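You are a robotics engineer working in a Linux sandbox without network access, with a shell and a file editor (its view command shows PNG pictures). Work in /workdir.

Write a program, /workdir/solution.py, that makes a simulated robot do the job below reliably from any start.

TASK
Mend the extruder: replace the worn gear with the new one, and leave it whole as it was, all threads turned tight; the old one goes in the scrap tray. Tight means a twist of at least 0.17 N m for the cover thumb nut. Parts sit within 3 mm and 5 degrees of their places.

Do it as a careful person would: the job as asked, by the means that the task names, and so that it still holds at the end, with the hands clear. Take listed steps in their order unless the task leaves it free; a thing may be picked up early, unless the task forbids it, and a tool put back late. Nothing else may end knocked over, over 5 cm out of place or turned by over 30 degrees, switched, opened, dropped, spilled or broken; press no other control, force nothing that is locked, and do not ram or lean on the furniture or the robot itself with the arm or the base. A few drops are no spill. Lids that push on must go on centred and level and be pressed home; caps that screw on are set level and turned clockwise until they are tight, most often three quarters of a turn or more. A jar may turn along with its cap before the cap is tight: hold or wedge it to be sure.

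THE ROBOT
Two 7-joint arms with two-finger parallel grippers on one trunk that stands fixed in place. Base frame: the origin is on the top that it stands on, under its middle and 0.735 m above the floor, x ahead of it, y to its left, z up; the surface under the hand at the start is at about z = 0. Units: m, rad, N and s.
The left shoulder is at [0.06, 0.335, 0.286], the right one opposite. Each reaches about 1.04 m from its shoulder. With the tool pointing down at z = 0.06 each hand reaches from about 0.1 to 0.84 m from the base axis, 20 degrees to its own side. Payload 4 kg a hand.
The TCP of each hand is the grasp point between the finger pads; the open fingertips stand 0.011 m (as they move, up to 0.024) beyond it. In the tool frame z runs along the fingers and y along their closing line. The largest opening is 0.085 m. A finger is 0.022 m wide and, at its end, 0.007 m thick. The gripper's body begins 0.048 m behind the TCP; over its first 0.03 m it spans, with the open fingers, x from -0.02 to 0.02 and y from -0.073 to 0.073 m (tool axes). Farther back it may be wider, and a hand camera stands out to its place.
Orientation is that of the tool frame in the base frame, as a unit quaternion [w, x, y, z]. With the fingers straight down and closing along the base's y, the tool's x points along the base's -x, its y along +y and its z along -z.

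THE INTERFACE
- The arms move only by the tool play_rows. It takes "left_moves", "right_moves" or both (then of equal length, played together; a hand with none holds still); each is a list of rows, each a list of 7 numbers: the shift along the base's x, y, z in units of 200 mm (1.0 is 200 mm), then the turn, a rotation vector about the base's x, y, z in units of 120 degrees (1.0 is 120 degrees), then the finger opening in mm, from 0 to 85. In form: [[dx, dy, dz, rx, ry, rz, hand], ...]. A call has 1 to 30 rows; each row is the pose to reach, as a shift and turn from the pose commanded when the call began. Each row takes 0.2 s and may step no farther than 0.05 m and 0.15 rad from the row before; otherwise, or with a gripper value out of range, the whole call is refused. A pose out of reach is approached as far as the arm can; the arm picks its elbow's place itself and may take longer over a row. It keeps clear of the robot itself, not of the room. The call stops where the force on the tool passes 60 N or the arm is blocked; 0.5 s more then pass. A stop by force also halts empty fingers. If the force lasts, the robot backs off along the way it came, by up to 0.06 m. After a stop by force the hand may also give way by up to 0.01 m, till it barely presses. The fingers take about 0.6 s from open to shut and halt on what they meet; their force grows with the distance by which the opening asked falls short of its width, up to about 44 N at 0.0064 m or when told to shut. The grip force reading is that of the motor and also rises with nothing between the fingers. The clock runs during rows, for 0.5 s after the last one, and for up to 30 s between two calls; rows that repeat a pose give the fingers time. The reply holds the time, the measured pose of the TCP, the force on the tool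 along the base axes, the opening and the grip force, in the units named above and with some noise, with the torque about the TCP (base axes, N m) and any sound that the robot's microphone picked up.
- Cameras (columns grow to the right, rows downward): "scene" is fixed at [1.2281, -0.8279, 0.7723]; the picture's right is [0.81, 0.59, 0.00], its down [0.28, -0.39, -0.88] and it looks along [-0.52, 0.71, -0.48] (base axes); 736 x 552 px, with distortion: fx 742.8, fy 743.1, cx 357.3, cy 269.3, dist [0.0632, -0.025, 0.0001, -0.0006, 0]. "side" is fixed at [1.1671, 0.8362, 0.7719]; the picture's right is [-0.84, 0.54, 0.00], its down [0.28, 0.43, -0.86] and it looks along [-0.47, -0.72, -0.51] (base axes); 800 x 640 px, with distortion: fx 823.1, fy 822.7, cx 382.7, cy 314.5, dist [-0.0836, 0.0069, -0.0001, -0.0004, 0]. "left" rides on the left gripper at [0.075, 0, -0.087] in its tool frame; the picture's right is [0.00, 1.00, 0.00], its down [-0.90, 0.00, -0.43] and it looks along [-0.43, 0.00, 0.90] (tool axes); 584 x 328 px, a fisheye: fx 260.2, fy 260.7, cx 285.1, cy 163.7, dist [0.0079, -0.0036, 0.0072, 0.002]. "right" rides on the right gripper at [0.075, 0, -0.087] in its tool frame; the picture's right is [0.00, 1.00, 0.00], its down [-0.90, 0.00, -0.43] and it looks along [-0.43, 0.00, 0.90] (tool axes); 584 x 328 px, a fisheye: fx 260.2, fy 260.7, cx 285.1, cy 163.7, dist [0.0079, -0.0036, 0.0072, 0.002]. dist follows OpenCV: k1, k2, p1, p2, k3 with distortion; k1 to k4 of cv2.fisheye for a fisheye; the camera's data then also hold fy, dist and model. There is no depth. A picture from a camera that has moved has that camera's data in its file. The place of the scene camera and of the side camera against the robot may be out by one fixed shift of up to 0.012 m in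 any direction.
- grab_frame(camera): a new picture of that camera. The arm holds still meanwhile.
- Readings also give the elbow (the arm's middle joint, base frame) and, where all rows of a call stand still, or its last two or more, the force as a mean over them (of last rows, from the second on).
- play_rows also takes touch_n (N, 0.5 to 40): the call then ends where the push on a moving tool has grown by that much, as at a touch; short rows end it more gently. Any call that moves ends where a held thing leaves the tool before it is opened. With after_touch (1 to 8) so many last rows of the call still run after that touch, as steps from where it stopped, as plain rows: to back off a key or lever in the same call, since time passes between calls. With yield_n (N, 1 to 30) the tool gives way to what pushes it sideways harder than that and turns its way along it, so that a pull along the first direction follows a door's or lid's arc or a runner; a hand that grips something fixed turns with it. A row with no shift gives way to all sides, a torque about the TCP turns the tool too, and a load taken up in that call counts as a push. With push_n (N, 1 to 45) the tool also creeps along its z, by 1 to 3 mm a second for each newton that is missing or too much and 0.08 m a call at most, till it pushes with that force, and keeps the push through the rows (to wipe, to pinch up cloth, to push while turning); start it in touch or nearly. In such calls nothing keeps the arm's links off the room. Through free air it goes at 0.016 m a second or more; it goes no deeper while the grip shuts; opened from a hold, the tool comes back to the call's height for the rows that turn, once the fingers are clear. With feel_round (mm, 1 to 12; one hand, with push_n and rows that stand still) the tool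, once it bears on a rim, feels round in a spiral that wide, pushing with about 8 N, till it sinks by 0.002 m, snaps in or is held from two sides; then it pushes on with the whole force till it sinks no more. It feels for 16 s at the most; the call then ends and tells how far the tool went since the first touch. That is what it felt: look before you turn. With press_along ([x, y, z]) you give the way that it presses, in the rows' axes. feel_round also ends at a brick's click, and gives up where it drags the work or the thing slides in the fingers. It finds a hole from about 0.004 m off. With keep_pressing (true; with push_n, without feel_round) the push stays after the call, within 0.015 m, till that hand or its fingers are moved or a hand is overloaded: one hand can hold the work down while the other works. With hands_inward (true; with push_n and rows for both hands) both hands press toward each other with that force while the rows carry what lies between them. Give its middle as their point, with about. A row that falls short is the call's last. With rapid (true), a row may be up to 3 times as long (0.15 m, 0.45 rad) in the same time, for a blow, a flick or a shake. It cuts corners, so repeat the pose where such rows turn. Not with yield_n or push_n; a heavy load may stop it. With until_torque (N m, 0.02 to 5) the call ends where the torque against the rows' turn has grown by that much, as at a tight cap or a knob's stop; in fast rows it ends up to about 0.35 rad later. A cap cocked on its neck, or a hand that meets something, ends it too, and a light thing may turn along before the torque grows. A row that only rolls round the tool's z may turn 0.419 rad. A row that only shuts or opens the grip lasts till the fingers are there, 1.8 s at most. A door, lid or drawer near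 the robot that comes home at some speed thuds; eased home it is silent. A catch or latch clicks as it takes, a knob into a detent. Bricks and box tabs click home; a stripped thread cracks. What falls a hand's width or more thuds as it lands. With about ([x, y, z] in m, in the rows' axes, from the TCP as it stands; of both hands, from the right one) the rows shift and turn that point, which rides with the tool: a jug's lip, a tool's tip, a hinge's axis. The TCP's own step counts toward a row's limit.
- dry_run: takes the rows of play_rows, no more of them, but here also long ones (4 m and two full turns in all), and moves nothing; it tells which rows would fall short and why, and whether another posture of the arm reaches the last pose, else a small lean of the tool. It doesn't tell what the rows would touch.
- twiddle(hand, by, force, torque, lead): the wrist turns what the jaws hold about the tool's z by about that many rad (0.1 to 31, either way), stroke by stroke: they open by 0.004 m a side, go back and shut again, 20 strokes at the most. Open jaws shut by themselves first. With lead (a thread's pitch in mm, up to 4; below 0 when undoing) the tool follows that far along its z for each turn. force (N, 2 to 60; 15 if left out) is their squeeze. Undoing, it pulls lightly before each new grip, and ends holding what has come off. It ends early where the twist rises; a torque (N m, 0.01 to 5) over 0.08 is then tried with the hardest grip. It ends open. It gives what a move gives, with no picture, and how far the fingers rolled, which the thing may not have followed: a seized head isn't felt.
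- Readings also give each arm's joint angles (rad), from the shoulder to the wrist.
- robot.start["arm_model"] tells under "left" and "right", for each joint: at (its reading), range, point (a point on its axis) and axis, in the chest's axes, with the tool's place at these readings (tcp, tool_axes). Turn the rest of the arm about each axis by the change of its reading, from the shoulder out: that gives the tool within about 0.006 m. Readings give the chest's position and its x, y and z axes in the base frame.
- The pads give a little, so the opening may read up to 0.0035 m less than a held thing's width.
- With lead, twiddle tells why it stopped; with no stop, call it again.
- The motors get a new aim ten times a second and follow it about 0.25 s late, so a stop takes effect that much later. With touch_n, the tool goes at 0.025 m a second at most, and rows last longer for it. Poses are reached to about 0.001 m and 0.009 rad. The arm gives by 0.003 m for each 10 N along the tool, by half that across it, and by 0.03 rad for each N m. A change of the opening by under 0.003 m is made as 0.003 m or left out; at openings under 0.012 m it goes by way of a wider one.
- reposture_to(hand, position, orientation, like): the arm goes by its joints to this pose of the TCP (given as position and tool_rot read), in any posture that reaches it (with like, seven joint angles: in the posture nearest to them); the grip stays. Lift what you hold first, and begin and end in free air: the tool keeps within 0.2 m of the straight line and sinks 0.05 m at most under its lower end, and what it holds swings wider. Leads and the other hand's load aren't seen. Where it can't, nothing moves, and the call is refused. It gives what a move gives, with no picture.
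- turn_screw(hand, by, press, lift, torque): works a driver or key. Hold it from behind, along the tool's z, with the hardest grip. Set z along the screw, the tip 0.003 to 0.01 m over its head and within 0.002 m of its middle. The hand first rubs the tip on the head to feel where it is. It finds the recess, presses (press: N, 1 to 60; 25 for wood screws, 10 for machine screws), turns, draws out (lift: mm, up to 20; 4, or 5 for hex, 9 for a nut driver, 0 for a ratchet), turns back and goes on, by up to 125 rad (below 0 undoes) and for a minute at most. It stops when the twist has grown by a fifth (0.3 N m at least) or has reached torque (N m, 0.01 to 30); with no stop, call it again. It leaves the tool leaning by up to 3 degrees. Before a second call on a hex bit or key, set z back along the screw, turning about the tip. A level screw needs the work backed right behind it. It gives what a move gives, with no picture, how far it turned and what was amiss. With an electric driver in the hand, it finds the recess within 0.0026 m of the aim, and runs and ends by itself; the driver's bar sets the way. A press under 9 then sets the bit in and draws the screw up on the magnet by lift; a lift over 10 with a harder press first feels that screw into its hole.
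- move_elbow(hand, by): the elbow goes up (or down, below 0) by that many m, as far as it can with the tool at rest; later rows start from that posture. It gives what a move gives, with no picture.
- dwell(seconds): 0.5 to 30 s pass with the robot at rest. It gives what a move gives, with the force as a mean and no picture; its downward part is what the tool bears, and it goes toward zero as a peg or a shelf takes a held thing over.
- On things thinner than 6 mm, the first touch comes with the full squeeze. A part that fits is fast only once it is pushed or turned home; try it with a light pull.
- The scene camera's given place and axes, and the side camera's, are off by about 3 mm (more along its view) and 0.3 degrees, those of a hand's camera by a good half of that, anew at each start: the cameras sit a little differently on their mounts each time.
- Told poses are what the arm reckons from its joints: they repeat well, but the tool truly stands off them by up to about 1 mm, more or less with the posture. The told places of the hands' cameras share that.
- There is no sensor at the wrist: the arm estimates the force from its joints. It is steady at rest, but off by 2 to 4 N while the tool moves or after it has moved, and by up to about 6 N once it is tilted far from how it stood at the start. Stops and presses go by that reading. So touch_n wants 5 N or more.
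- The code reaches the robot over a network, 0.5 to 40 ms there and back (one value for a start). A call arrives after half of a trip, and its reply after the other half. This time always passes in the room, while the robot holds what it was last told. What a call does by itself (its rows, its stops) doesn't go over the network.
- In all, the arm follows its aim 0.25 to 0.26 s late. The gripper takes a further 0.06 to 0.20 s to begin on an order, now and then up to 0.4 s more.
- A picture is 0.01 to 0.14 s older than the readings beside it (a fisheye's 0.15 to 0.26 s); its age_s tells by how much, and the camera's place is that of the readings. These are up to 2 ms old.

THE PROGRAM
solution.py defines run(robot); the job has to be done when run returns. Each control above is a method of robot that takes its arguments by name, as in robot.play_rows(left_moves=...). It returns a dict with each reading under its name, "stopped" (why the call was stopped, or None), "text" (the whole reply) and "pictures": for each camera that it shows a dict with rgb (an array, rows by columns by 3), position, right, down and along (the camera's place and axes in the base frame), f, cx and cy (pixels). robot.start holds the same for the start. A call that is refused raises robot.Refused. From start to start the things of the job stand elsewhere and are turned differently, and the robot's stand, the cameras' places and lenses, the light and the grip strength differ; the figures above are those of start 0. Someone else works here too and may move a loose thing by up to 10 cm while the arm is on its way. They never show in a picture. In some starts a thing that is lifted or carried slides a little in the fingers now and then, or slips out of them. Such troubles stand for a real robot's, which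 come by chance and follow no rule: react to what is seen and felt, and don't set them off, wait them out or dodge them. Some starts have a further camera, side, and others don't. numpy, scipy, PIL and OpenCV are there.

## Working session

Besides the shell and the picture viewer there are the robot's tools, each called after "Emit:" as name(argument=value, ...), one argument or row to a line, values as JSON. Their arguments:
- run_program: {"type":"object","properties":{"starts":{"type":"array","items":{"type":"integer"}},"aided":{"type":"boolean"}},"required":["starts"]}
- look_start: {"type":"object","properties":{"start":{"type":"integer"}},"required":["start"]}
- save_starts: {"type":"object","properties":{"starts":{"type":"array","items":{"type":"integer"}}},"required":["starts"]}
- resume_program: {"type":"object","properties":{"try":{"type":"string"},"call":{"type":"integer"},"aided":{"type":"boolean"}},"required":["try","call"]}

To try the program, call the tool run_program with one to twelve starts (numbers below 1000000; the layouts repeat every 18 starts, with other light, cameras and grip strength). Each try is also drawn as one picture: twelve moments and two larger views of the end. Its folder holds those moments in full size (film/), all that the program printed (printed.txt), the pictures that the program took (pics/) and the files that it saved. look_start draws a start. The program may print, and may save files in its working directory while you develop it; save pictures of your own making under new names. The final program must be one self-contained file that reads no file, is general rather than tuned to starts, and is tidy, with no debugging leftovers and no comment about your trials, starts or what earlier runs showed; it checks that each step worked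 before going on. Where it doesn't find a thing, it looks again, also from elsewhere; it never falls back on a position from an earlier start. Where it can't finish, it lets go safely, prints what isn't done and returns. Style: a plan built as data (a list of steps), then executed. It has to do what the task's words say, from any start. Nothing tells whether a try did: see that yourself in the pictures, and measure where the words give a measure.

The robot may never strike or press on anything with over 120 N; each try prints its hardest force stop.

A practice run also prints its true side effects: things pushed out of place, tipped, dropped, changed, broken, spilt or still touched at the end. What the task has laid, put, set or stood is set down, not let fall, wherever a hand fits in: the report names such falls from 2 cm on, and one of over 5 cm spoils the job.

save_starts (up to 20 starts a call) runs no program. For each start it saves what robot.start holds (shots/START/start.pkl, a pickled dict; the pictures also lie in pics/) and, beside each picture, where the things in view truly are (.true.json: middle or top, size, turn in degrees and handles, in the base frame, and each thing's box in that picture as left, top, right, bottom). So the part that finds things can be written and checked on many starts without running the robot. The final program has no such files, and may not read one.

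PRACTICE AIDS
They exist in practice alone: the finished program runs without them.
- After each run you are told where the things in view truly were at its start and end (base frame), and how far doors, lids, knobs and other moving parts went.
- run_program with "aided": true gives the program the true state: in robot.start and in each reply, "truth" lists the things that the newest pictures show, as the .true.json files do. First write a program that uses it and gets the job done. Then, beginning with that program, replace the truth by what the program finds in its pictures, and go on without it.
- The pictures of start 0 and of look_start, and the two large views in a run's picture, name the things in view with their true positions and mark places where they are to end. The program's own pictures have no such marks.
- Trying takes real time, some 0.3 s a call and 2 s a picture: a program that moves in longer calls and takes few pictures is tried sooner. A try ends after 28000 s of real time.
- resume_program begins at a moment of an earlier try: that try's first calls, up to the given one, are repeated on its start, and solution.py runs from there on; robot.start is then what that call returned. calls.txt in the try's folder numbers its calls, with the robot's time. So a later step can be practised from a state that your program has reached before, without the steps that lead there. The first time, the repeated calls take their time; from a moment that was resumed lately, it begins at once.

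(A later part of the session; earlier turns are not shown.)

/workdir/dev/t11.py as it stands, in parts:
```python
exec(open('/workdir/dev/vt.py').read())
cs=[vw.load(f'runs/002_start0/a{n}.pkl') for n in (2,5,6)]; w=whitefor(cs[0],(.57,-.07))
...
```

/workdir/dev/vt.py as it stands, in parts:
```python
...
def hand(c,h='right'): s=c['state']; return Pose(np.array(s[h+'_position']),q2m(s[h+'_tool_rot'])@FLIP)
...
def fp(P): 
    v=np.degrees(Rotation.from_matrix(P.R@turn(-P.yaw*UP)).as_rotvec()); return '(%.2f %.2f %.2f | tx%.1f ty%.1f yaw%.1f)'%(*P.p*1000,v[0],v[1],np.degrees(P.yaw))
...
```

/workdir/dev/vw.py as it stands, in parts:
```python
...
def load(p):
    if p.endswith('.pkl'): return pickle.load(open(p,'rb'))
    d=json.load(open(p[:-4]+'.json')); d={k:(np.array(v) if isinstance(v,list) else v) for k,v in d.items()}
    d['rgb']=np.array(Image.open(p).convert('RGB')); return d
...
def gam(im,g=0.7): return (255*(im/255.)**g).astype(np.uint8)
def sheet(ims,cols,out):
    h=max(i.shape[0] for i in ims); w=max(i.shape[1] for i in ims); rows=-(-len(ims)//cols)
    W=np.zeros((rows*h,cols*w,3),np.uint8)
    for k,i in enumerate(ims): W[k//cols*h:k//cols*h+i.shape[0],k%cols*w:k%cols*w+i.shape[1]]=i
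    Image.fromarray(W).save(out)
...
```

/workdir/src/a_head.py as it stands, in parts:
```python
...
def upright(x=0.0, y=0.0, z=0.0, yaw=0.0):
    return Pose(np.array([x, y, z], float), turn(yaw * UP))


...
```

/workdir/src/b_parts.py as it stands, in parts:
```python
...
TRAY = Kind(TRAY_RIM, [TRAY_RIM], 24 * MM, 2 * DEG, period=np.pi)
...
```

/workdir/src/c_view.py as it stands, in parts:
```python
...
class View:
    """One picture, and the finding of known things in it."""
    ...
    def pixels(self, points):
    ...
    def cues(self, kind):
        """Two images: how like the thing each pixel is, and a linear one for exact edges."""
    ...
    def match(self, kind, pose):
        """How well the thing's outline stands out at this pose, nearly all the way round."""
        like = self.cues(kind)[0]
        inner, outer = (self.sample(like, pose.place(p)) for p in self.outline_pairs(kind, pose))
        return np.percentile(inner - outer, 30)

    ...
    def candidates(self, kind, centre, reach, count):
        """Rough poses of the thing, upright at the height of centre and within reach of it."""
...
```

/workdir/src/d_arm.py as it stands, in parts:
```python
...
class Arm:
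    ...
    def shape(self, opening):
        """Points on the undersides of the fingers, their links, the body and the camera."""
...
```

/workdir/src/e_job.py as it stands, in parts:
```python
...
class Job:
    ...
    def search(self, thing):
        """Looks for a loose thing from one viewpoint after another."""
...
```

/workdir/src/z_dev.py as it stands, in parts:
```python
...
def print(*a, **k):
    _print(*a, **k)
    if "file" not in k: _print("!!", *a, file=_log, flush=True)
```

```bash
cd /workdir; for s in 3 5 13; do echo "== $s"; grep -B7 -A12 "slipped" runs/011_start$s/log.txt | grep -v "^    = feel\|truth in" | sed 's/ Tz[-0-9.]*//; s/; the commanded.*//' | cut -c1-190; done
```

```text
== 3
  #116 t=268.1 r roll<unscrew  (521.2 30.9 133.9) yaw-0.2 tilt0.3 F(-1 2 -0) o=24.8/40 w=1.91 ez=0.49 
  #117 t=269.5 r move<tug  (521.2 30.6 138.7) yaw-0.3 tilt0.3 F(-1 1 -1) o=24.8/40 w=1.91 ez=0.49 
    = tug True
  #118 t=270.4 r move<take_seated {'touch_n': 20} (521.3 30.6 139.6) yaw-0.3 tilt0.3 F(-1 1 -1) o=24.8/40 w=1.91 ez=0.50 
  #119 t=271.3 r move<glide  (520.5 30.8 168.1) yaw-0.5 tilt0.2 F(0 0 -2) o=24.8/40 w=1.94 ez=0.51 
  #120 t=272.9 r roll<travel  (521.4 31.3 168.1) yaw-69.6 tilt0.3 F(-1 1 -1) o=24.8/40 w=1.16 ez=0.59 
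  #121 t=274.9 r move<glide  (626.3 -151.7 168.0) yaw-90.0 tilt0.2 F(-0 1 -0) o=0.0/29 w=1.20 ez=0.58 ['heard: thud', 'stopped in row 7 (right hand): the held thing left the tool
!! remove second nut: the second nut slipped out of the fingers
  #122 t=276.2 r set_jaws<recover  (626.3 -151.7 167.9) yaw-90.0 tilt0.2 F(-0 1 -0) o=30.0/0 w=1.20 ez=0.58 
  #123 t=277.3 r move<glide  (626.1 -171.8 220.7) yaw-90.0 tilt0.2 F(-1 1 -1) o=30.0/0 w=1.24 ez=0.60 
  #124 t=277.3 PIC p011 right
    = spot second nut (630.5 -162.1 11.0) yaw-0.1 tilt0.0 m1.12
STEP remove cover call 124
  #125 t=279.4 r move<glide  (520.8 -20.6 168.2) yaw-89.9 tilt0.2 F(1 0 0) o=62.0/0 w=0.90 ez=0.61 
  #126 t=280.4 r move<glide  (520.3 -20.6 141.2) yaw-89.9 tilt0.1 F(-0 1 0) o=62.0/0 w=0.89 ez=0.60 
  #127 t=282.3 r move<feel_down {'touch_n': 8} (520.9 -20.9 111.1) yaw-89.9 tilt0.2 F(1 1 1) o=62.0/0 w=0.89 ez=0.59 
  #128 t=283.9 r set_jaws<close_on_seated  (520.9 -20.9 111.3) yaw-89.9 tilt0.2 F(1 1 1) o=48.0/39 w=0.89 ez=0.59 
  #129 t=285.6 r move<take_seated {'touch_n': 20} (521.5 -21.0 130.4) yaw-89.9 tilt0.2 F(0 1 -1) o=48.0/40 w=0.89 ez=0.59 
  #130 t=286.5 r move<glide  (521.2 -21.2 168.5) yaw-89.9 tilt0.2 F(0 0 -0) o=48.0/40 w=0.90 ez=0.61 
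== 5
  #144 t=300.1 r move<glide  (570.3 -119.9 149.4) yaw90.4 tilt0.0 F(1 1 0) o=42.2/0 w=-1.40 ez=0.54 
  #145 t=302.0 r move<feel_down {'touch_n': 8} (570.3 -119.8 119.3) yaw90.4 tilt0.0 F(0 0 0) o=42.2/0 w=-1.37 ez=0.53 
  #146 t=303.1 r set_jaws<close_on_seated  (570.3 -119.8 119.5) yaw90.4 tilt0.0 F(0 0 0) o=28.1/37 w=-1.37 ez=0.53 
  #147 t=304.8 r move<take_seated {'touch_n': 20} (571.0 -120.1 137.2) yaw90.4 tilt0.1 F(-0 1 -2) o=28.1/37 w=-1.38 ez=0.54 
  #148 t=305.7 r move<glide  (570.8 -120.0 168.2) yaw90.4 tilt0.1 F(0 2 -1) o=28.1/37 w=-1.41 ez=0.55 
  #149 t=307.4 r move<glide  (550.8 -320.8 168.0) yaw90.5 tilt0.2 F(0 1 0) o=0.0/29 w=-0.97 ez=0.59 ['heard: thud', 'stopped in row 6 (right hand): the held thing left the tool
!! remove bearing: the bearing slipped out of the fingers
  #150 t=308.7 r set_jaws<recover  (550.9 -320.9 168.0) yaw90.5 tilt0.2 F(1 1 0) o=30.0/0 w=-0.97 ez=0.59 
  #151 t=309.8 r move<glide  (550.8 -301.1 220.0) yaw90.5 tilt0.1 F(-0 -0 -0) o=30.0/0 w=-1.07 ez=0.60 
  #152 t=309.8 PIC p015 right
    = spot bearing None
  #153 t=312.5 r move<glide  (569.7 50.3 220.0) yaw90.5 tilt0.2 F(-0 1 -0) o=30.0/0 w=-1.85 ez=0.51 
  #154 t=312.5 PIC p016 right
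    = spot bearing None
  #155 t=315.2 r move<glide  (570.4 -250.1 220.0) yaw90.6 tilt0.2 F(0 2 -0) o=30.0/0 w=-1.17 ez=0.59 
  #156 t=315.2 PIC p017 right
    = spot bearing None
  #157 t=317.4 r roll<travel  (570.4 -250.1 219.8) yaw-171.4 tilt0.2 F(-0 1 1) o=30.0/0 w=-0.09 ez=0.64 
  #158 t=318.8 r move<glide  (531.1 -321.2 219.9) yaw-179.2 tilt0.2 F(1 0 0) o=30.0/0 w=-0.07 ez=0.66 
== 13
  #262 t=461.5 r set_jaws<take_loose  (549.8 -279.6 36.7) yaw-89.8 tilt0.2 F(1 0 1) o=27.9/42 w=0.98 ez=0.56 
  #263 t=462.4 r move<glide  (550.2 -279.6 67.0) yaw-89.8 tilt0.2 F(0 -1 -1) o=27.9/43 w=1.01 ez=0.58 
  #264 t=462.4 PIC p046 right
    = grip_seen bearing depth0 (-0.5 0.0 -25.7) yaw89.7 tilt0.4 was (-0.1 -0.2 -25.7) yaw89.7 tilt0.4
  #265 t=463.9 r move<glide  (549.6 -279.9 168.7) yaw-89.8 tilt0.2 F(2 -0 -1) o=27.9/43 w=1.09 ez=0.62 
  #266 t=465.4 r move<glide  (564.8 -123.4 167.7) yaw-89.8 tilt0.3 F(0 -2 1) o=0.0/34 w=0.84 ez=0.59 ['heard: thud', 'stopped in row 5 (right hand): the held thing left the tool
!! install bearing: the bearing slipped out of the fingers
  #267 t=466.7 r set_jaws<recover  (564.6 -123.2 167.5) yaw-89.8 tilt0.3 F(-0 -2 1) o=30.0/0 w=0.84 ez=0.59 
  #268 t=467.8 r move<glide  (564.7 -122.9 212.7) yaw-90.2 tilt0.3 F(1 -1 -2) o=42.0/0 w=0.87 ez=0.60 
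  #269 t=467.8 PIC p047 right
    = spot bearing None
    = spot bearing None
  #270 t=468.9 r move<glide  (564.8 -143.3 219.8) yaw-90.2 tilt0.2 F(0 0 1) o=42.0/0 w=0.91 ez=0.61 
  #271 t=468.9 PIC p048 right
    = spot bearing None
  #272 t=471.2 r move<glide  (569.3 59.6 219.7) yaw-90.2 tilt0.2 F(0 -1 -1) o=42.0/0 w=0.72 ez=0.53 
  #273 t=471.2 PIC p049 right
    = spot bearing None
  #274 t=473.8 r move<glide  (569.3 -240.7 220.3) yaw-90.2 tilt0.3 F(-0 0 -1) o=42.0/0 w=1.07 ez=0.62 
```

```bash
cd /workdir; python3 - <<'E'
import re,glob
for s in [1,3,5,6,7,8,9,10,11,12,13,14]:
    out=[];last=None
    for l in open(f'runs/011_start{s}/log.txt'):
        if l.startswith('STEP'): last=None; step=l[5:].split(' call')[0]
        m=re.search(r'truth in hand (.*) \((\S+) (\S+) (\S+)\) tilt (\d+)',l)
        if m:
            n=m[1]; v=[float(m[i]) for i in (2,3,4,5)]
            nom={'cover thumb nut':-27,'gear cover':-17,'shaft bearing':-25.3,'idler arm':-17.4,'worn gear':-35,'new gear':-35}[n]
            x0=6.3 if 'idler' in n else 0
            if abs(v[2]-nom)>1.5 or abs(v[0]-x0)>2.2 or v[3]>2: out.append(f'{step}: {v}')
    ez=min(float(x) for x in re.findall(r'ez=(\S+)',open(f'runs/011_start{s}/log.txt').read()))
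    print(s,'min elbow',ez); print('   '+'\n   '.join(out))
E
```

```text
1 min elbow 0.43
   scrap worn gear: [2.6, 0.0, -35.2, 1.0]
   scrap worn gear: [2.6, -0.2, -35.0, 0.0]
   scrap worn gear: [2.9, -0.1, -34.4, 0.0]
   install idler: [7.6, -0.2, -17.4, 3.0]
   install cover: [0.1, -0.2, -17.6, 3.0]
   install cover: [0.6, -0.0, -18.2, 3.0]
   install cover: [0.6, 0.1, -18.0, 3.0]
3 min elbow 0.44
   install cover: [-0.6, 0.0, -18.0, 3.0]
   install cover: [-0.5, -0.6, -18.8, 1.0]
   install cover: [0.2, -0.2, -18.7, 1.0]
   start thread first nut: [-1.6, -0.1, -27.6, 5.0]
   start thread first nut: [-1.2, 0.3, -27.7, 4.0]
   start thread first nut: [-1.4, 0.9, -27.9, 4.0]
   start thread second nut: [-1.4, -0.2, -27.4, 4.0]
   start thread second nut: [-1.0, 0.8, -26.9, 3.0]
   start thread second nut: [-0.5, 0.6, -27.2, 3.0]
5 min elbow 0.41
   install bearing: [6.0, 0.4, -25.6, 1.0]
   install bearing: [5.5, 0.2, -25.8, 1.0]
   install bearing: [5.3, -0.1, -25.9, 1.0]
   start thread first nut: [0.7, 0.5, -27.5, 5.0]
   start thread first nut: [1.1, -0.6, -27.7, 5.0]
   start thread first nut: [1.2, 0.4, -27.8, 5.0]
   start thread second nut: [-0.1, -0.2, -27.5, 6.0]
   start thread second nut: [0.1, 0.0, -27.6, 6.0]
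   start thread second nut: [0.5, -0.4, -27.3, 6.0]
6 min elbow 0.43
   install new gear: [-2.5, -0.9, -34.8, 1.0]
   install new gear: [-2.3, -0.5, -34.9, 1.0]
   install idler: [7.3, -0.2, -17.3, 3.0]
   install cover: [1.5, 0.2, -19.1, 2.0]
   start thread second nut: [0.8, -0.4, -27.0, 3.0]
   start thread second nut: [0.5, -0.7, -26.9, 3.0]
   start thread second nut: [0.4, -0.8, -26.7, 3.0]
7 min elbow 0.44
   install idler: [5.9, -0.0, -18.5, 4.0]
8 min elbow 0.44
   install idler: [7.7, 0.1, -18.2, 4.0]
9 min elbow 0.42
   install idler: [7.9, 0.3, -18.6, 3.0]
10 min elbow 0.36
   
11 min elbow 0.44
   install idler: [5.9, 0.5, -18.1, 3.0]
   install cover: [0.6, 0.1, -19.1, 3.0]
   install cover: [1.8, 0.3, -19.2, 3.0]
   install cover: [1.0, 0.1, -19.1, 3.0]
   start thread second nut: [-0.4, -0.4, -26.8, 3.0]
12 min elbow 0.45
   remove first nut: [-2.3, 0.3, -26.3, 0.0]
13 min elbow 0.43
   install idler: [6.0, 0.6, -18.0, 3.0]
14 min elbow 0.43
   remove first nut: [0.5, -0.4, -25.1, 0.0]
   remove idler: [2.5, -1.2, -17.0, 2.0]
   scrap worn gear: [2.4, 0.3, -34.2, 0.0]
   install new gear: [-2.6, -1.5, -34.7, 1.0]
   install new gear: [-2.3, -0.6, -34.7, 1.0]
   install new gear: [-3.5, -0.8, -34.9, 1.0]
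   install idler: [6.1, -0.5, -18.0, 4.0]
   start thread first nut: [-1.2, -1.5, -27.1, 3.0]
   start thread first nut: [-2.0, 0.3, -24.3, 1.0]
   start thread first nut: [-1.8, -0.3, -23.8, 1.0]
   start thread second nut: [-3.7, -0.3, -27.9, 0.0]
   start thread second nut: [-2.7, 0.2, -27.4, 0.0]
```

```bash
cd /workdir; cat > dev/lg <<'E'
#!/bin/bash
# lg run from to
awk -v a=$2 -v b=$3 '{ if (match($0,/^  #[0-9]+/)) n=substr($0,4,RLENGTH-3)+0; if (n>=a && n<=b) print }' /workdir/runs/$1/log.txt | sed 's/; the commanded.*//; s/ t=[0-9.]*//; s/ tilt0\.[0-4]//g; s/move<//; s/stopped in row/row/; s/ (right hand)//; s/ was (.*//; '"s/'touch_n': //" | cut -c1-${4:-170}
E
chmod +x dev/lg; dev/lg 011_start10 176 186 400; echo; grep -n "STEP install cover" runs/011_start12/log.txt; dev/lg 011_start12 255 268; echo; grep "STEP\|!!" runs/011_start14/log.txt | tail -9
```

```text
  #176 r glide  (644.2 -328.7 168.1) yaw-89.9 F(-2 -1 -1) Tz-0.17 o=85.1/0 w=0.96 ez=0.47 
  #177 r glide  (570.2 -119.1 168.1) yaw-89.8 F(-1 -0 -1) Tz-0.21 o=30.4/0 w=0.51 ez=0.49 
  #178 r glide  (569.9 -118.7 133.4) yaw-89.8 F(-1 -0 -1) Tz-0.19 o=30.4/0 w=0.48 ez=0.48 
  #179 r feel_down {8} (569.8 -118.6 103.1) yaw-89.8 F(-2 0 -1) Tz-0.18 o=30.4/0 w=0.46 ez=0.46 
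    = feel_down short -0.4
  #180 r set_jaws<close_on_seated  (569.8 -118.5 103.3) yaw-89.8 F(-2 0 -1) Tz-0.19 o=16.0/33 w=0.46 ez=0.46 
  #181 r take_seated {20} (570.0 -118.2 145.5) yaw-89.8 F(-1 -1 -0) Tz-0.48 o=16.0/32 w=0.49 ez=0.48 
  #182 r glide  (569.9 -118.7 168.0) yaw-89.8 F(-0 0 -0) Tz-0.28 o=16.0/33 w=0.51 ez=0.49 
  #183 r glide  (572.5 -62.0 175.2) yaw-90.2 F(-1 -3 -2) Tz-0.24 o=16.0/32 w=0.44 ez=0.46 ['right hand out of reach, approached as far as the arm can: row 2 (row 2: joint 1 at its end (1 is at the shoulder); short by 0.019 m and 0.0 rad)']
!! scrap worn gear: the right hand could not reach its aim
  #184 r glide  (572.8 -61.7 175.0) yaw-90.6 tilt0.5 F(-2 -1 0) Tz-0.25 o=16.0/33 w=0.42 ez=0.46 ['right hand out of reach, approached as far as the arm can: row 1 (row 1: joint 1 at its end (1 is at the shoulder); short by 0.033 m and 0.0 rad)']
!! scrap worn gear: the right hand could not reach its aim
  #185 r glide  (574.0 -61.0 175.9) yaw-90.6 tilt0.5 F(-1 -1 0) Tz-0.25 o=16.0/33 w=0.43 ez=0.46 ['right hand out of reach, approached as far as the arm can: row 1 (row 1: joint 1 at its end (1 is at the shoulder); short by 0.033 m and 0.017 rad)']
!! scrap worn gear: the right hand could not reach its aim
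  #186 r glide  (574.8 -60.4 175.5) yaw-91.1 tilt0.5 F(-2 -1 -1) Tz-0.22 o=16.0/33 w=0.42 ez=0.46 ['right hand out of reach, approached as far as the arm can: row 1 (row 1: joint 1 at its end (1 is at the shoulder); short by 0.033 m and 0.017 rad)']
!! scrap worn gear: the right hand could not reach its aim

340:STEP install cover call 255
  #255 r install  (520.3 -169.6 154.6) yaw-90.2 F(-3 0 -2) Tz0.09 o=41.7/0 w=0.74 ez=0.60 
STEP install cover call 255
  #256 r glide  (519.6 -169.9 168.2) yaw-90.2 F(-2 -1 -1) Tz0.06 o=41.7/0 w=0.76 ez=0.61 
  #257 r glide  (494.3 -8.1 167.5) yaw-90.2 F(-1 -1 -1) Tz0.06 o=61.5/0 w=0.51 ez=0.58 
  #258 r glide  (494.2 -8.2 72.1) yaw-90.0 F(-2 -1 -1) Tz0.09 o=61.5/0 w=0.44 ez=0.54 
  #259 PIC p038 right
    = spot cover (494.7 -8.8 11.0) yaw-0.1 m1.00
  #260 r feel_down {7} (495.0 -9.2 35.4) yaw-90.2 F(-2 1 2) Tz0.07 o=61.5/0 w=0.41 ez=0.52 
    = feel_down short -0.1
  #261 r set_jaws<take_loose  (495.2 -8.5 35.7) yaw-90.0 F(-1 1 0) Tz0.09 o=0.0/32 w=0.41 ez=0.52 
!! install cover: the fingers did not get hold of the cover
  #262 r set_jaws<recover  (496.2 -8.4 37.8) yaw-90.0 F(-0 0 4) Tz0.09 o=27.9/0 w=0.41 ez=0.53 
  #263 r glide  (495.3 -8.9 168.3) yaw-90.0 F(-0 -1 -1) Tz0.00 o=30.3/0 w=0.52 ez=0.58 
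  #264 r glide  (495.4 -8.5 72.4) yaw-89.8 F(-2 -0 0) Tz0.13 o=62.4/0 w=0.44 ez=0.54 
  #265 PIC p039 right
    = spot cover (495.2 -9.1 11.1) yaw0.8 tilt0.6 m1.00
  #266 r feel_down {7} (495.2 -9.0 35.8) yaw-89.5 F(-3 1 0) Tz0.07 o=62.4/0 w=0.43 ez=0.52 
    = feel_down short 0.3
  #267 r set_jaws<take_loose  (494.8 -9.0 35.6) yaw-89.4 F(-1 -1 1) Tz0.17 o=0.0/32 w=0.43 ez=0.52 
!! install cover: the fingers did not get hold of the cover
  #268 r set_jaws<recover  (495.6 -8.9 38.3) yaw-89.0 F(-1 -1 4) Tz0.07 o=32.4/0 w=0.43 ez=0.53 

STEP start thread first nut call 290
STEP tighten first nut call 311
!! tighten first nut: the first nut does not come tight
STEP start thread second nut call 356
STEP tighten second nut call 377
STEP inspect call 412
STEP recover call 414
STEP withdraw call 414
!! The extruder is whole again with its new gear, and the worn gear is in the tray.
```

```bash
cd /workdir; for s in 5 13; do python3 - <<E
import pickle,glob
last=None
for f in sorted(glob.glob('runs/011_start$s/p*.pkl')):
    st=pickle.load(open(f,'rb'))['state']
    for t in st.get('truth',[]):
        if 'bearing' in t['name']:
            k=(t['centre'],t['tilt'])
            if k!=last: print(f[-8:-4],st['t'],k)
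            last=k
E
echo; done; grep "spot bearing" runs/011_start5/log.txt | uniq -c; grep "spot bearing" runs/011_start13/log.txt | uniq -c | cut -c1-90
```

```text
p001 6.5 ([0.57, -0.12, 0.099], 0)
p015 309.8 ([0.556, -0.272, 0.016], 0)
p065 528.2 ([0.55, -0.272, 0.045], 1)
p066 532.0 ([0.57, -0.12, 0.124], 1)
p067 532.9 ([0.571, -0.121, 0.116], 1)
p068 542.6 ([0.57, -0.12, 0.099], 0)
p077 751.8 ([0.571, -0.12, 0.099], 0)
p081 892.1 ([0.571, -0.119, 0.099], 0)

p001 8.2 ([0.57, -0.07, 0.099], 0)
p025 346.9 ([0.549, -0.279, 0.055], 1)
p026 353.5 ([0.55, -0.279, 0.016], 0)
p046 462.4 ([0.55, -0.279, 0.046], 0)
p047 467.8 ([0.561, -0.173, 0.016], 0)
p127 730.5 ([0.561, -0.173, 0.047], 0)
p128 734.0 ([0.57, -0.07, 0.124], 0)
p129 735.0 ([0.57, -0.07, 0.116], 0)
p130 744.8 ([0.57, -0.07, 0.099], 0)
p143 1045.7 ([0.569, -0.069, 0.099], 0)

      3     = spot bearing None
      1     = spot bearing (537.2 -38.7 11.0) yaw0.2 tilt0.0 m0.84
      4     = spot bearing None
      1     = spot bearing (547.9 -39.2 11.0) yaw0.2 tilt0.0 m0.58
      1     = spot bearing (550.2 -43.1 11.0) yaw0.2 tilt0.0 m0.55
      4     = spot bearing None
      1     = spot bearing (552.2 -38.2 11.0) yaw0.2 tilt0.0 m0.60
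      4     = spot bearing None
      1     = spot bearing (553.7 -39.2 11.0) yaw0.2 tilt0.0 m0.54
      4     = spot bearing None
      1     = spot bearing (547.2 -38.6 11.0) yaw0.2 tilt0.0 m0.75
      6     = spot bearing None
      1     = spot bearing (557.9 -270.6 11.0) yaw0.2 tilt0.0 m0.76
      1     = spot bearing (551.1 -277.1 11.0) yaw0.2 tilt0.0 m0.59
      1     = spot bearing (550.4 -277.7 11.0) yaw0.2 tilt0.0 m0.62
      1     = spot bearing (549.0 -278.8 11.0) yaw-0.2 tilt0.3 m0.91
      1     = spot bearing (549.6 -279.6 11.0) yaw-0.2 tilt0.3 m0.95
      9     = spot bearing None
      1     = spot bearing (534.6 -159.5 11.0) yaw-0.0 tilt0.0 m0.49
      1     = spot bearing None
      1     = spot bearing (593.0 -204.1 11.0) yaw-0.0 tilt0.0 m0.53
      8     = spot bearing None
      1     = spot bearing (536.1 32.2 11.0) yaw-0.0 tilt0.0 m0.43
      3     = spot bearing None
      1     = spot bearing (591.9 -148.4 11.0) yaw-0.0 tilt0.0 m0.44
      8     = spot bearing None
      1     = spot bearing (578.2 9.3 11.0) yaw-0.0 tilt0.0 m0.45
      7     = spot bearing None
      1     = spot bearing (600.3 13.7 11.0) yaw-0.0 tilt0.0 m0.64
      2     = spot bearing None
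      1     = spot bearing (553.9 -162.3 11.0) yaw-0.0 tilt0.0 m0.52
      1     = spot bearing None
      1     = spot bearing (653.9 -196.9 11.0) yaw-0.0 tilt0.0 m0.57
      2     = spot bearing None
      1     = spot bearing (560.3 -172.9 11.0) yaw-0.0 tilt0.0 m0.79
      7     = spot bearing None
      1     = spot bearing (584.1 19.0 11.0) yaw-0.0 tilt0.0 m0.60
      8     = spot bearing None
      1     = spot bearing (531.7 -147.1 11.0) yaw-0.0 tilt0.0 m0.56
      8     = spot bearing None
      1     = spot bearing (589.1 10.0 11.0) yaw-0.0 tilt0.0 m0.81
      3     = spot bearing None
      1     = spot bearing (591.3 -146.3 11.0) yaw-0.0 tilt0.0 m0.41
      7     = spot bearing None
      1     = spot bearing (600.5 13.1 11.0) yaw-0.0 tilt0.0 m0.55
      2     = spot bearing None
      1     = spot bearing (554.1 -162.3 11.0) yaw-0.0 tilt0.0 m0.49
      1     = spot bearing None
      1     = spot bearing (654.1 -196.9 11.0) yaw-0.0 tilt0.0 m0.54
      2     = spot bearing None
      1     = spot bearing (558.8 -171.6 11.0) yaw-0.0 tilt0.0 m0.71
      1     = spot bearing (560.5 -173.3 11.0) yaw-0.0 tilt0.0 m0.59
```

```bash
cd /workdir; dev/lg 011_start14 291 318 150 | grep -v PIC; echo ...; dev/lg 011_start14 336 356 330 | cut -c1-330 | sed "s/{'hand.*1.0}//; s/carry_out<carry_out/TWIDDLE/"; grep measure_ext runs/011_start*/log.txt | grep " = " | cut -c1-110
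```

```text
  #291 r glide  (565.1 -151.8 168.3) yaw-90.1 F(-1 0 1) Tz-0.05 o=38.4/0 w=0.73 ez=0.57 
  #292 r glide  (565.0 -151.6 82.9) yaw-90.1 tilt0.5 F(-0 -1 2) Tz-0.11 o=38.4/0 w=0.65 ez=0.54 
    = spot first nut (566.4 -152.0 11.0) yaw-0.2 m0.88
  #294 r feel_down {7} (566.4 -151.9 37.7) yaw-90.1 F(-0 -1 2) Tz-0.09 o=38.4/0 w=0.63 ez=0.51 
    = feel_down short -0.3
  #295 r set_jaws<take_loose  (566.4 -151.9 37.6) yaw-90.1 F(-0 -1 3) Tz-0.14 o=24.3/41 w=0.63 ez=0.51 
  #296 r glide  (566.5 -152.2 68.1) yaw-90.1 F(-1 -1 1) Tz-0.08 o=24.3/41 w=0.66 ez=0.53 
      truth in hand cover thumb nut (-1.2 -1.5 -27.1) tilt 3
    = grip_seen first nut depth0 (0.1 -0.0 -26.6) yaw89.9
  #298 r glide  (566.6 -152.1 167.6) yaw-90.1 F(-1 -0 1) Tz-0.31 o=24.3/41 w=0.74 ez=0.57 
  #299 r roll<travel  (566.5 -151.6 167.9) yaw2.1 F(0 -2 1) Tz-0.13 o=24.0/40 w=2.09 ez=0.47 
  #300 r glide  (520.1 -72.2 167.7) yaw12.2 F(-1 -2 2) Tz-0.11 o=24.0/41 w=2.07 ez=0.47 
  #301 r glide  (521.1 -72.9 146.3) yaw12.0 F(0 -1 1) Tz-0.13 o=24.0/41 w=2.06 ez=0.47 
      truth in hand cover thumb nut (-2.0 0.3 -24.3) tilt 1
  #303 r glide  (520.8 -72.4 138.8) yaw12.0 F(-0 -0 2) Tz-0.05 o=24.0/41 w=2.05 ez=0.46 
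      truth in hand cover thumb nut (-1.8 -0.3 -23.8) tilt 1
  #305 r feel_down {6} (521.7 -72.6 130.7) yaw11.9 F(2 -2 4) Tz-0.08 o=24.0/41 w=2.05 ez=0.46 
    = feel_down short -2.4
  #306 r start_thread  (521.7 -72.6 130.7) yaw11.9 F(1 -2 4) Tz-0.09 o=24.0/40 w=2.05 ez=0.46 
  #307 r start_thread  (521.6 -72.5 130.5) yaw-47.9 F(-0 -2 6) Tz0.05 o=24.0/40 w=1.07 ez=0.50 
  #308 r start_thread  (521.6 -72.5 130.5) yaw-47.9 F(2 -2 2) Tz0.03 o=24.0/41 w=1.06 ez=0.49 
  #309 r tug  (520.6 -71.9 131.4) yaw-47.8 F(1 -0 -10) Tz-0.03 o=24.0/41 w=1.06 ez=0.49 
  #310 r tug  (520.5 -72.7 130.7) yaw-47.8 F(-2 -2 -0) Tz-0.05 o=24.0/40 w=1.06 ez=0.49 
    = tug False
  #311 r set_jaws<let_go  (520.6 -72.7 130.7) yaw-47.8 F(-0 -0 2) Tz-0.08 o=35.7/0 w=1.06 ez=0.49 
STEP tighten first nut call 311
  #312 r glide  (520.7 -72.4 129.2) yaw-47.8 F(-1 -0 2) Tz-0.15 o=38.7/0 w=1.06 ez=0.49 
  #313 r glide  (520.7 -72.5 129.3) yaw-47.8 F(-1 -0 2) Tz-0.14 o=38.7/0 w=1.06 ez=0.49 
  #314 r roll<tighten  (521.0 -72.4 129.2) yaw37.3 F(1 -1 1) Tz-0.14 o=33.6/0 w=2.46 ez=0.43 
  #315 r set_jaws<close_on_seated  (520.9 -72.3 129.3) yaw37.0 F(0 -1 1) Tz-0.15 o=24.3/41 w=2.45 ez=0.44 
  #316 r roll<tighten {'until_torque': 0.25} (520.7 -73.0 128.2) yaw104.5 F(-3 -3 1) Tz-0.11 o=24.0/41 w=-1.19 ez=0.54 
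  #317 r roll<tighten  (521.5 -73.6 129.2) yaw-41.0 F(-2 -0 2) Tz-0.30 o=33.6/0 w=1.26 ez=0.53 
  #318 r set_jaws<close_on_seated  (521.1 -72.1 129.3) yaw-41.0 F(-0 -1 2) Tz-0.21 o=24.0/41 w=1.26 ez=0.53 
...
  #336 r glide  (520.8 -72.3 168.1) yaw47.3 F(-0 -1 2) Tz-0.30 o=38.7/0 w=-2.49 ez=0.61 
  #337 r glide  (520.5 -72.5 129.0) yaw47.3 F(-0 -0 2) Tz-0.12 o=38.7/0 w=-2.46 ez=0.59 
  #338 r glide  (520.5 -72.5 129.2) yaw47.3 F(-0 -0 2) Tz-0.12 o=38.7/0 w=-2.46 ez=0.59 
  #339 r roll<tighten  (520.6 -72.7 128.6) yaw-25.2 F(1 1 2) Tz-0.20 o=33.6/0 w=1.54 ez=0.53 
  #340 r set_jaws<close_on_seated  (521.1 -73.0 129.2) yaw-25.2 F(-0 0 2) Tz-0.21 o=24.9/41 w=1.54 ez=0.53 
  #341 r roll<tighten {'until_torque': 0.25} (522.0 -72.4 128.9) yaw-95.7 F(1 -1 2) Tz-0.20 o=24.9/41 w=0.84 ez=0.61 ['row 5: the torque grew by the amount asked
  #342 r roll<tighten  (523.1 -72.8 129.3) yaw2.5 tilt0.5 F(-0 0 1) Tz-0.08 o=33.6/0 w=1.91 ez=0.47 
  #343 r set_jaws<close_on_seated  (522.1 -73.6 129.3) yaw2.5 F(-1 -3 4) Tz-0.25 o=24.3/40 w=1.91 ez=0.47 
  #344 r roll<tighten {'until_torque': 0.25} (522.1 -73.4 128.8) yaw-130.1 F(-1 -1 2) Tz-0.06 o=24.0/41 w=0.42 ez=0.61 ['row 8: the torque grew by the amount asked
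  #345 r roll<tighten  (522.2 -73.3 128.6) yaw-8.0 F(-0 -0 2) Tz-0.15 o=33.9/0 w=1.84 ez=0.52 
  #346 r set_jaws<close_on_seated  (522.4 -73.6 128.8) yaw-8.1 F(-0 -1 1) Tz-0.17 o=24.0/40 w=1.84 ez=0.52 
  #347 r roll<tighten {'until_torque': 0.25} (520.9 -74.1 127.5) yaw59.9 F(-4 -3 2) Tz-0.02 o=24.0/41 w=-1.95 ez=0.54 
  #348 r roll<tighten  (522.9 -73.8 129.5) yaw-42.3 tilt0.5 F(-1 -1 2) Tz-0.24 o=33.9/0 w=1.24 ez=0.52 
  #349 r set_jaws<close_on_seated  (522.1 -73.1 129.1) yaw-42.5 F(-0 -0 2) Tz-0.21 o=24.9/41 w=1.23 ez=0.52 
  #350 r roll<tighten {'until_torque': 0.25} (522.4 -73.8 128.5) yaw-178.3 tilt0.6 F(-1 -0 2) Tz-0.17 o=24.9/40 w=-0.35 ez=0.61 ['row 8: the torque grew by the amount asked
  #351 r roll<tighten  (522.7 -74.3 128.1) yaw-11.9 tilt0.7 F(-1 1 2) Tz-0.32 o=33.6/0 w=1.75 ez=0.51 
  #352 r set_jaws<close_on_seated  (522.6 -73.8 129.0) yaw-11.9 tilt0.7 F(-1 0 2) Tz-0.26 o=24.3/41 w=1.75 ez=0.52 
  #353 r roll<tighten {'until_torque': 0.25} (522.8 -73.8 128.9) yaw-19.3 tilt0.6 F(-0 1 4) Tz-0.35 o=24.0/40 w=1.67 ez=0.53 ['row 3: the torque grew by the amount asked
  #354 r roll<tighten  (522.6 -74.1 129.2) yaw-57.3 tilt0.8 F(-1 0 1) Tz-0.31 o=33.9/0 w=1.27 ez=0.59 
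  #355 r TWIDDLE  (522.3 -74.2 129.1) yaw-66.5 tilt0.7 F(-0 -0 2) Tz-0.20 o=37.2/0 w=1.13 ez=0.59 ['fingers rolled: 0.035', 'strokes: 2', 'stopped: the twist at the wrist rose to the torque asked for']
  #356 r glide  (522.5 -74.3 168.2) yaw-66.5 F(0 1 2) Tz-0.13 o=37.2/0 w=1.16 ez=0.60 
STEP start thread second nut call 356
runs/011_start1/log.txt:    = measure_extruder (570.0 -68.7 0.0) yaw0.2 tilt0.0 shift (-1.46 0.29 -0.00) white
runs/011_start10/log.txt:    = measure_extruder (570.0 -118.8 0.0) yaw-0.1 tilt0.0 shift (2.21 -0.90 0.91) whi
runs/011_start11/log.txt:    = measure_extruder (570.3 -70.0 0.0) yaw0.1 tilt0.0 shift (2.19 -0.68 -3.48) whit
runs/011_start12/log.txt:    = measure_extruder (520.7 -170.1 0.0) yaw-0.1 tilt0.0 shift (0.15 -0.06 1.25) whi
runs/011_start13/log.txt:    = measure_extruder (569.7 -70.3 0.0) yaw-0.0 tilt0.0 shift (-1.57 1.34 3.84) whit
runs/011_start14/log.txt:    = measure_extruder (520.9 -20.5 0.0) yaw-0.1 tilt0.0 shift (1.41 0.17 0.29) white
runs/011_start3/log.txt:    = measure_extruder (520.9 -20.9 0.0) yaw-0.1 tilt0.0 shift (0.47 0.97 -3.26) white
runs/011_start5/log.txt:    = measure_extruder (570.4 -119.9 0.0) yaw0.2 tilt0.0 shift (1.07 2.13 -0.59) white
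runs/011_start6/log.txt:    = measure_extruder (519.7 -19.5 0.0) yaw-0.0 tilt0.0 shift (0.61 -0.35 -1.93) whit
runs/011_start7/log.txt:    = measure_extruder (570.0 -71.0 0.0) yaw-0.1 tilt0.0 shift (-0.64 -0.96 1.66) whit
runs/011_start8/log.txt:    = measure_extruder (570.7 -118.8 0.0) yaw0.1 tilt0.0 shift (-0.11 -1.57 0.68) whit
runs/011_start9/log.txt:    = measure_extruder (570.4 -69.2 0.0) yaw-0.2 tilt0.0 shift (-0.35 2.12 -0.25) whit
```

```bash
cd /workdir; python3 - <<'E'
import pickle,numpy as np
np.set_printoptions(precision=2,suppress=True,linewidth=200)
for s in range(18):
    d=pickle.load(open(f'shots/{s}/start.pkl','rb'))
    print(s,np.array(d['right_joint angles']),np.array(d['left_joint angles']),np.array(d['chest position']))
m=d['arm_model']['right']; print(m['range']); print(np.array(m['point'])); print(np.array(m['axis']))
st=pickle.load(open('runs/011_start1/p004.pkl','rb'))['state']; print(st['right_joint angles'],st['right_position'],st['left_joint angles'],st['left_position'])
E
```

```text
0 [-0.19  0.31 -0.81  1.52  0.22  1.41  2.51] [-0.07  0.24 -0.6   1.45  0.14  1.5   2.61] [0.   0.   0.29]
1 [-0.68  0.32 -1.33  1.52  0.31  1.54  2.5 ] [ 0.05  0.32 -0.56  1.52  0.17  1.35  2.52] [ 0.   -0.    0.29]
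2 [ 0.01  0.38 -0.69  1.5   0.25  1.35  2.43] [ 2.31 -0.73  1.29  1.82  0.7   1.56  2.03] [ 0.   -0.    0.29]
3 [-0.15  0.35 -0.79  1.57  0.25  1.33  2.47] [ 0.03  0.22 -0.45  1.53  0.1   1.41  2.65] [-0.    0.    0.29]
4 [-0.08  0.36 -0.74  1.52  0.24  1.35  2.46] [-0.04  0.34 -0.68  1.55  0.22  1.32  2.48] [ 0.   -0.    0.29]
5 [ 0.72  0.5   1.15  1.58 -0.46  1.37 -2.66] [ 0.05  0.37 -0.65  1.43  0.22  1.42  2.44] [ 0.   -0.    0.29]
6 [ 0.02  0.37 -0.64  1.55  0.23  1.3   2.46] [-0.47  0.6  -1.22  1.42  0.56  1.5   2.41] [-0.   -0.    0.29]
7 [-0.4   0.57 -1.07  1.47  0.5   1.4   2.45] [ 0.38  0.18 -0.33  1.46  0.06  1.51  2.43] [ 0.   -0.    0.29]
8 [-0.72  0.32 -1.34  1.55  0.3   1.52  2.52] [ 0.28  0.15 -0.41  1.5   0.06  1.5   2.45] [-0.   -0.    0.29]
9 [-0.69  0.61 -1.46  1.44  0.6   1.61  2.43] [ 0.14  0.41 -0.57  1.46  0.22  1.34  2.41] [-0.   -0.    0.29]
10 [ 2.15 -0.48  1.36  1.64  0.47  1.6   2.34] [ 0.48  0.22 -0.28  1.44  0.06  1.48  2.39] [0.   0.   0.29]
11 [-0.67  0.57 -1.33  1.52  0.55  1.48  2.47] [ 0.11  0.32 -0.52  1.39  0.16  1.48  2.52] [-0.   -0.    0.29]
12 [ 1.99 -0.46  1.25  1.67  0.45  1.63  2.39] [ 0.47  0.71 -0.3   0.82  0.19  1.64  2.45] [ 0.   -0.    0.29]
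13 [-0.59  0.33 -1.18  1.7   0.32  1.32  2.49] [-0.05  0.37 -0.71  1.6   0.25  1.26  2.45] [-0.    0.    0.29]
14 [ 0.26  0.15 -0.43  1.5   0.07  1.5   2.45] [ 0.01  0.21 -0.45  1.59  0.1   1.35  2.67] [-0.    0.    0.29]
15 [-0.58  0.53 -1.28  1.39  0.51  1.58  2.5 ] [ 0.07  0.36 -0.61  1.43  0.2   1.42  2.46] [-0.    0.    0.29]
16 [-0.35  0.33 -0.99  1.54  0.27  1.43  2.48] [-0.26  0.56 -0.93  1.41  0.45  1.4   2.46] [ 0.   -0.    0.29]
17 [-0.44  0.32 -1.07  1.54  0.28  1.44  2.49] [-0.03  0.3  -0.62  1.54  0.17  1.36  2.54] [-0.    0.    0.29]
[[-3.05433, 3.05433], [-2.19911, 2.19911], [-3.05433, 3.05433], [0.03491, 2.53073], [-3.05433, 3.05433], [-2.04204, 2.04204], [-3.05433, 3.05433]]
[[ 0.06 -0.33 -0.13]
 [ 0.06 -0.33  0.  ]
 [ 0.11 -0.37  0.2 ]
 [ 0.17 -0.39  0.4 ]
 [ 0.33 -0.26  0.38]
 [ 0.42 -0.2   0.36]
 [ 0.42 -0.2   0.2 ]]
[[ 0.    0.    1.  ]
 [ 0.43  0.91  0.  ]
 [-0.28  0.13 -0.95]
 [-0.55  0.79  0.27]
 [-0.79 -0.6   0.12]
 [-0.6   0.8  -0.  ]
 [-0.   -0.    1.  ]]
[0.014, 0.986, -1.049, 1.234, 0.833, 1.36, 0.26] [0.5697, -0.0708, 0.1516] [-0.286, 0.182, -0.215, 1.686, 0.042, 1.279, 1.929] [0.4304, 0.3691, 0.3001]
```

```bash
cd /workdir; python3 dev/vw.py v/a.png 2 1 0,0,584,328 runs/011_start5/p015.pkl runs/011_start5/p017.pkl runs/011_start5/p018.pkl runs/011_start13/p047.pkl runs/011_start13/p048.pkl runs/011_start13/p050.pkl; dev/lg 011_start13 14 45 | grep "PIC\|spot\|!!" | tr '\n' ' ' | cut -c1-900; grep -c "short [4-9]\.\|short [0-9][0-9]" runs/011_start*/log.txt
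```

```text
  #14 PIC p004 right   #15 PIC p005 scene     = spot new gear (460.6 -100.4 11.0) yaw-3.0 m0.99   #16 PIC p006 scene     = spot tray None   #17 PIC p007 side     = spot tray None   #20 PIC p008 right     = spot tray None   #22 PIC p009 right     = spot tray None   #24 PIC p010 right     = spot tray None   #26 PIC p011 right     = spot tray None   #29 PIC p012 right     = spot tray None   #31 PIC p013 right     = spot tray None !! search tray: the tray is nowhere to be seen   #32 PIC p014 scene     = spot tray None   #33 PIC p015 side     = spot tray None   #35 PIC p016 right     = spot tray None   #37 PIC p017 right     = spot tray None   #39 PIC p018 right     = spot tray (473.4 94.5 11.0) yaw28.0 m0.65 
runs/011_start1/log.txt:0
runs/011_start10/log.txt:0
runs/011_start11/log.txt:0
runs/011_start12/log.txt:1
runs/011_start13/log.txt:0
runs/011_start14/log.txt:0
runs/011_start3/log.txt:0
runs/011_start5/log.txt:0
runs/011_start6/log.txt:0
runs/011_start7/log.txt:0
runs/011_start8/log.txt:0
runs/011_start9/log.txt:0
```

View /workdir/v/a.png

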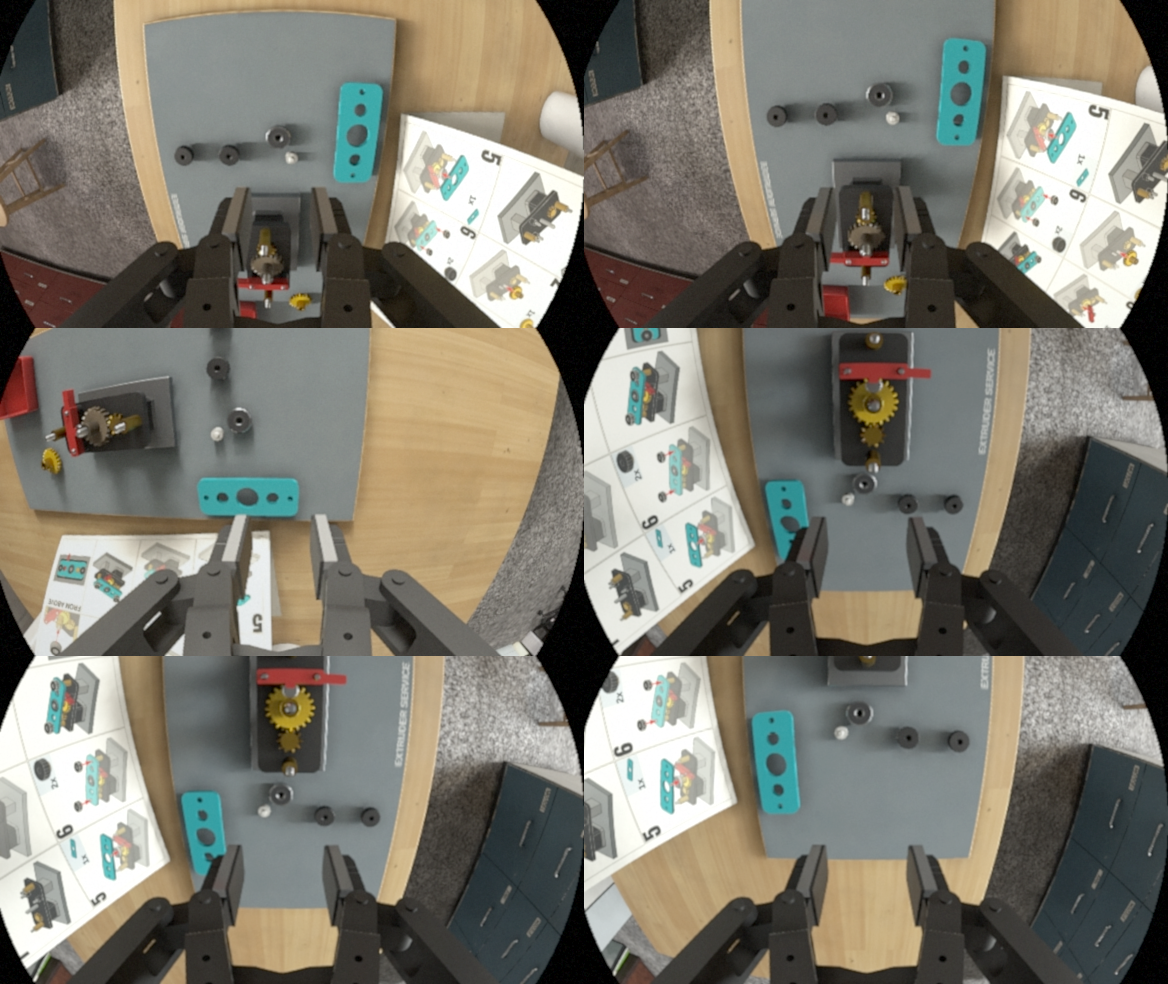

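```bash
cd /workdir; cat >> dev/vt.py <<'E'
def L(f):
    c=vw.load(f); arm='right' if c['model']=='fisheye' else None
    st=c.get('state'); sh=0.0
    if c.get('shift') is not None:
        side=min(('left','right'),key=lambda h:np.linalg.norm(np.array(st[h+'_position'])-c['position'])); c['side']=side
        sh=hand(c,side).R@c['shift']
    w=c.get('white'); w=np.median(c['rgb']) if w is None else w
    return c,View(c,w,sh)
def truth(c,name): return [t for t in c['state'].get('truth',[]) if name in t['name']]
def tpose(t,off=(0,0)):
    P=upright(*t['centre'][:2],t['foot_top_z'][0],np.radians(t['yaw']-90)); return P@upright(-off[0],-off[1])
E
python3 - <<'E'
exec(open('/workdir/dev/vt.py').read())
ims=[]
for n in (6,7,8,10):
    c,v=L(f'runs/011_start13/p{n:03d}.pkl')
    P=upright(.473,.095,.011,np.radians(28))
    print(n,v.match(TRAY,P),[ (fp(p),round(v.match(TRAY,p),2)) for p in v.candidates(TRAY,upright(.57,-.07,.011),np.array([.18,.33]),3)])
    u,w=v.pixels(P.p); x0=int(np.clip(u-100,0,c['rgb'].shape[1]-200)); y0=int(np.clip(w-75,0,c['rgb'].shape[0]-150))
    like=(v.cues(TRAY)[0]*255).astype(np.uint8)[...,None].repeat(3,2)
    ims+= [cv2.resize(a[y0:y0+150,x0:x0+200],None,fx=1.5,fy=1.5) for a in (vw.gam(c['rgb']),like)]
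vw.sheet(ims,4,'v/a.png')
E
```

```text
6 0.0 [('(476.00 102.00 11.00 | tx0.0 ty0.0 yaw120.0)', np.float64(0.0)), ('(486.00 84.00 11.00 | tx0.0 ty0.0 yaw120.0)', np.float64(0.0)), ('(510.00 28.00 11.00 | tx0.0 ty0.0 yaw105.0)', np.float64(0.0))]
7 0.8457378406055033 [('(470.00 92.00 11.00 | tx0.0 ty0.0 yaw30.0)', np.float64(0.0)), ('(480.00 108.00 11.00 | tx0.0 ty0.0 yaw30.0)', np.float64(0.0)), ('(614.00 -72.00 11.00 | tx0.0 ty0.0 yaw90.0)', np.float64(0.0))]
8 0.9874178991984911 [('(468.00 94.00 11.00 | tx0.0 ty0.0 yaw30.0)', np.float64(0.0)), ('(648.00 -56.00 11.00 | tx0.0 ty0.0 yaw7.5)', np.float64(0.0)), ('(586.00 -130.00 11.00 | tx0.0 ty0.0 yaw90.0)', np.float64(0.0))]
10 0.0 [('(476.00 96.00 11.00 | tx0.0 ty0.0 yaw30.0)', np.float64(0.0)), ('(490.00 88.00 11.00 | tx0.0 ty0.0 yaw90.0)', np.float64(0.0)), ('(508.00 114.00 11.00 | tx0.0 ty0.0 yaw30.0)', np.float64(0.0))]
```

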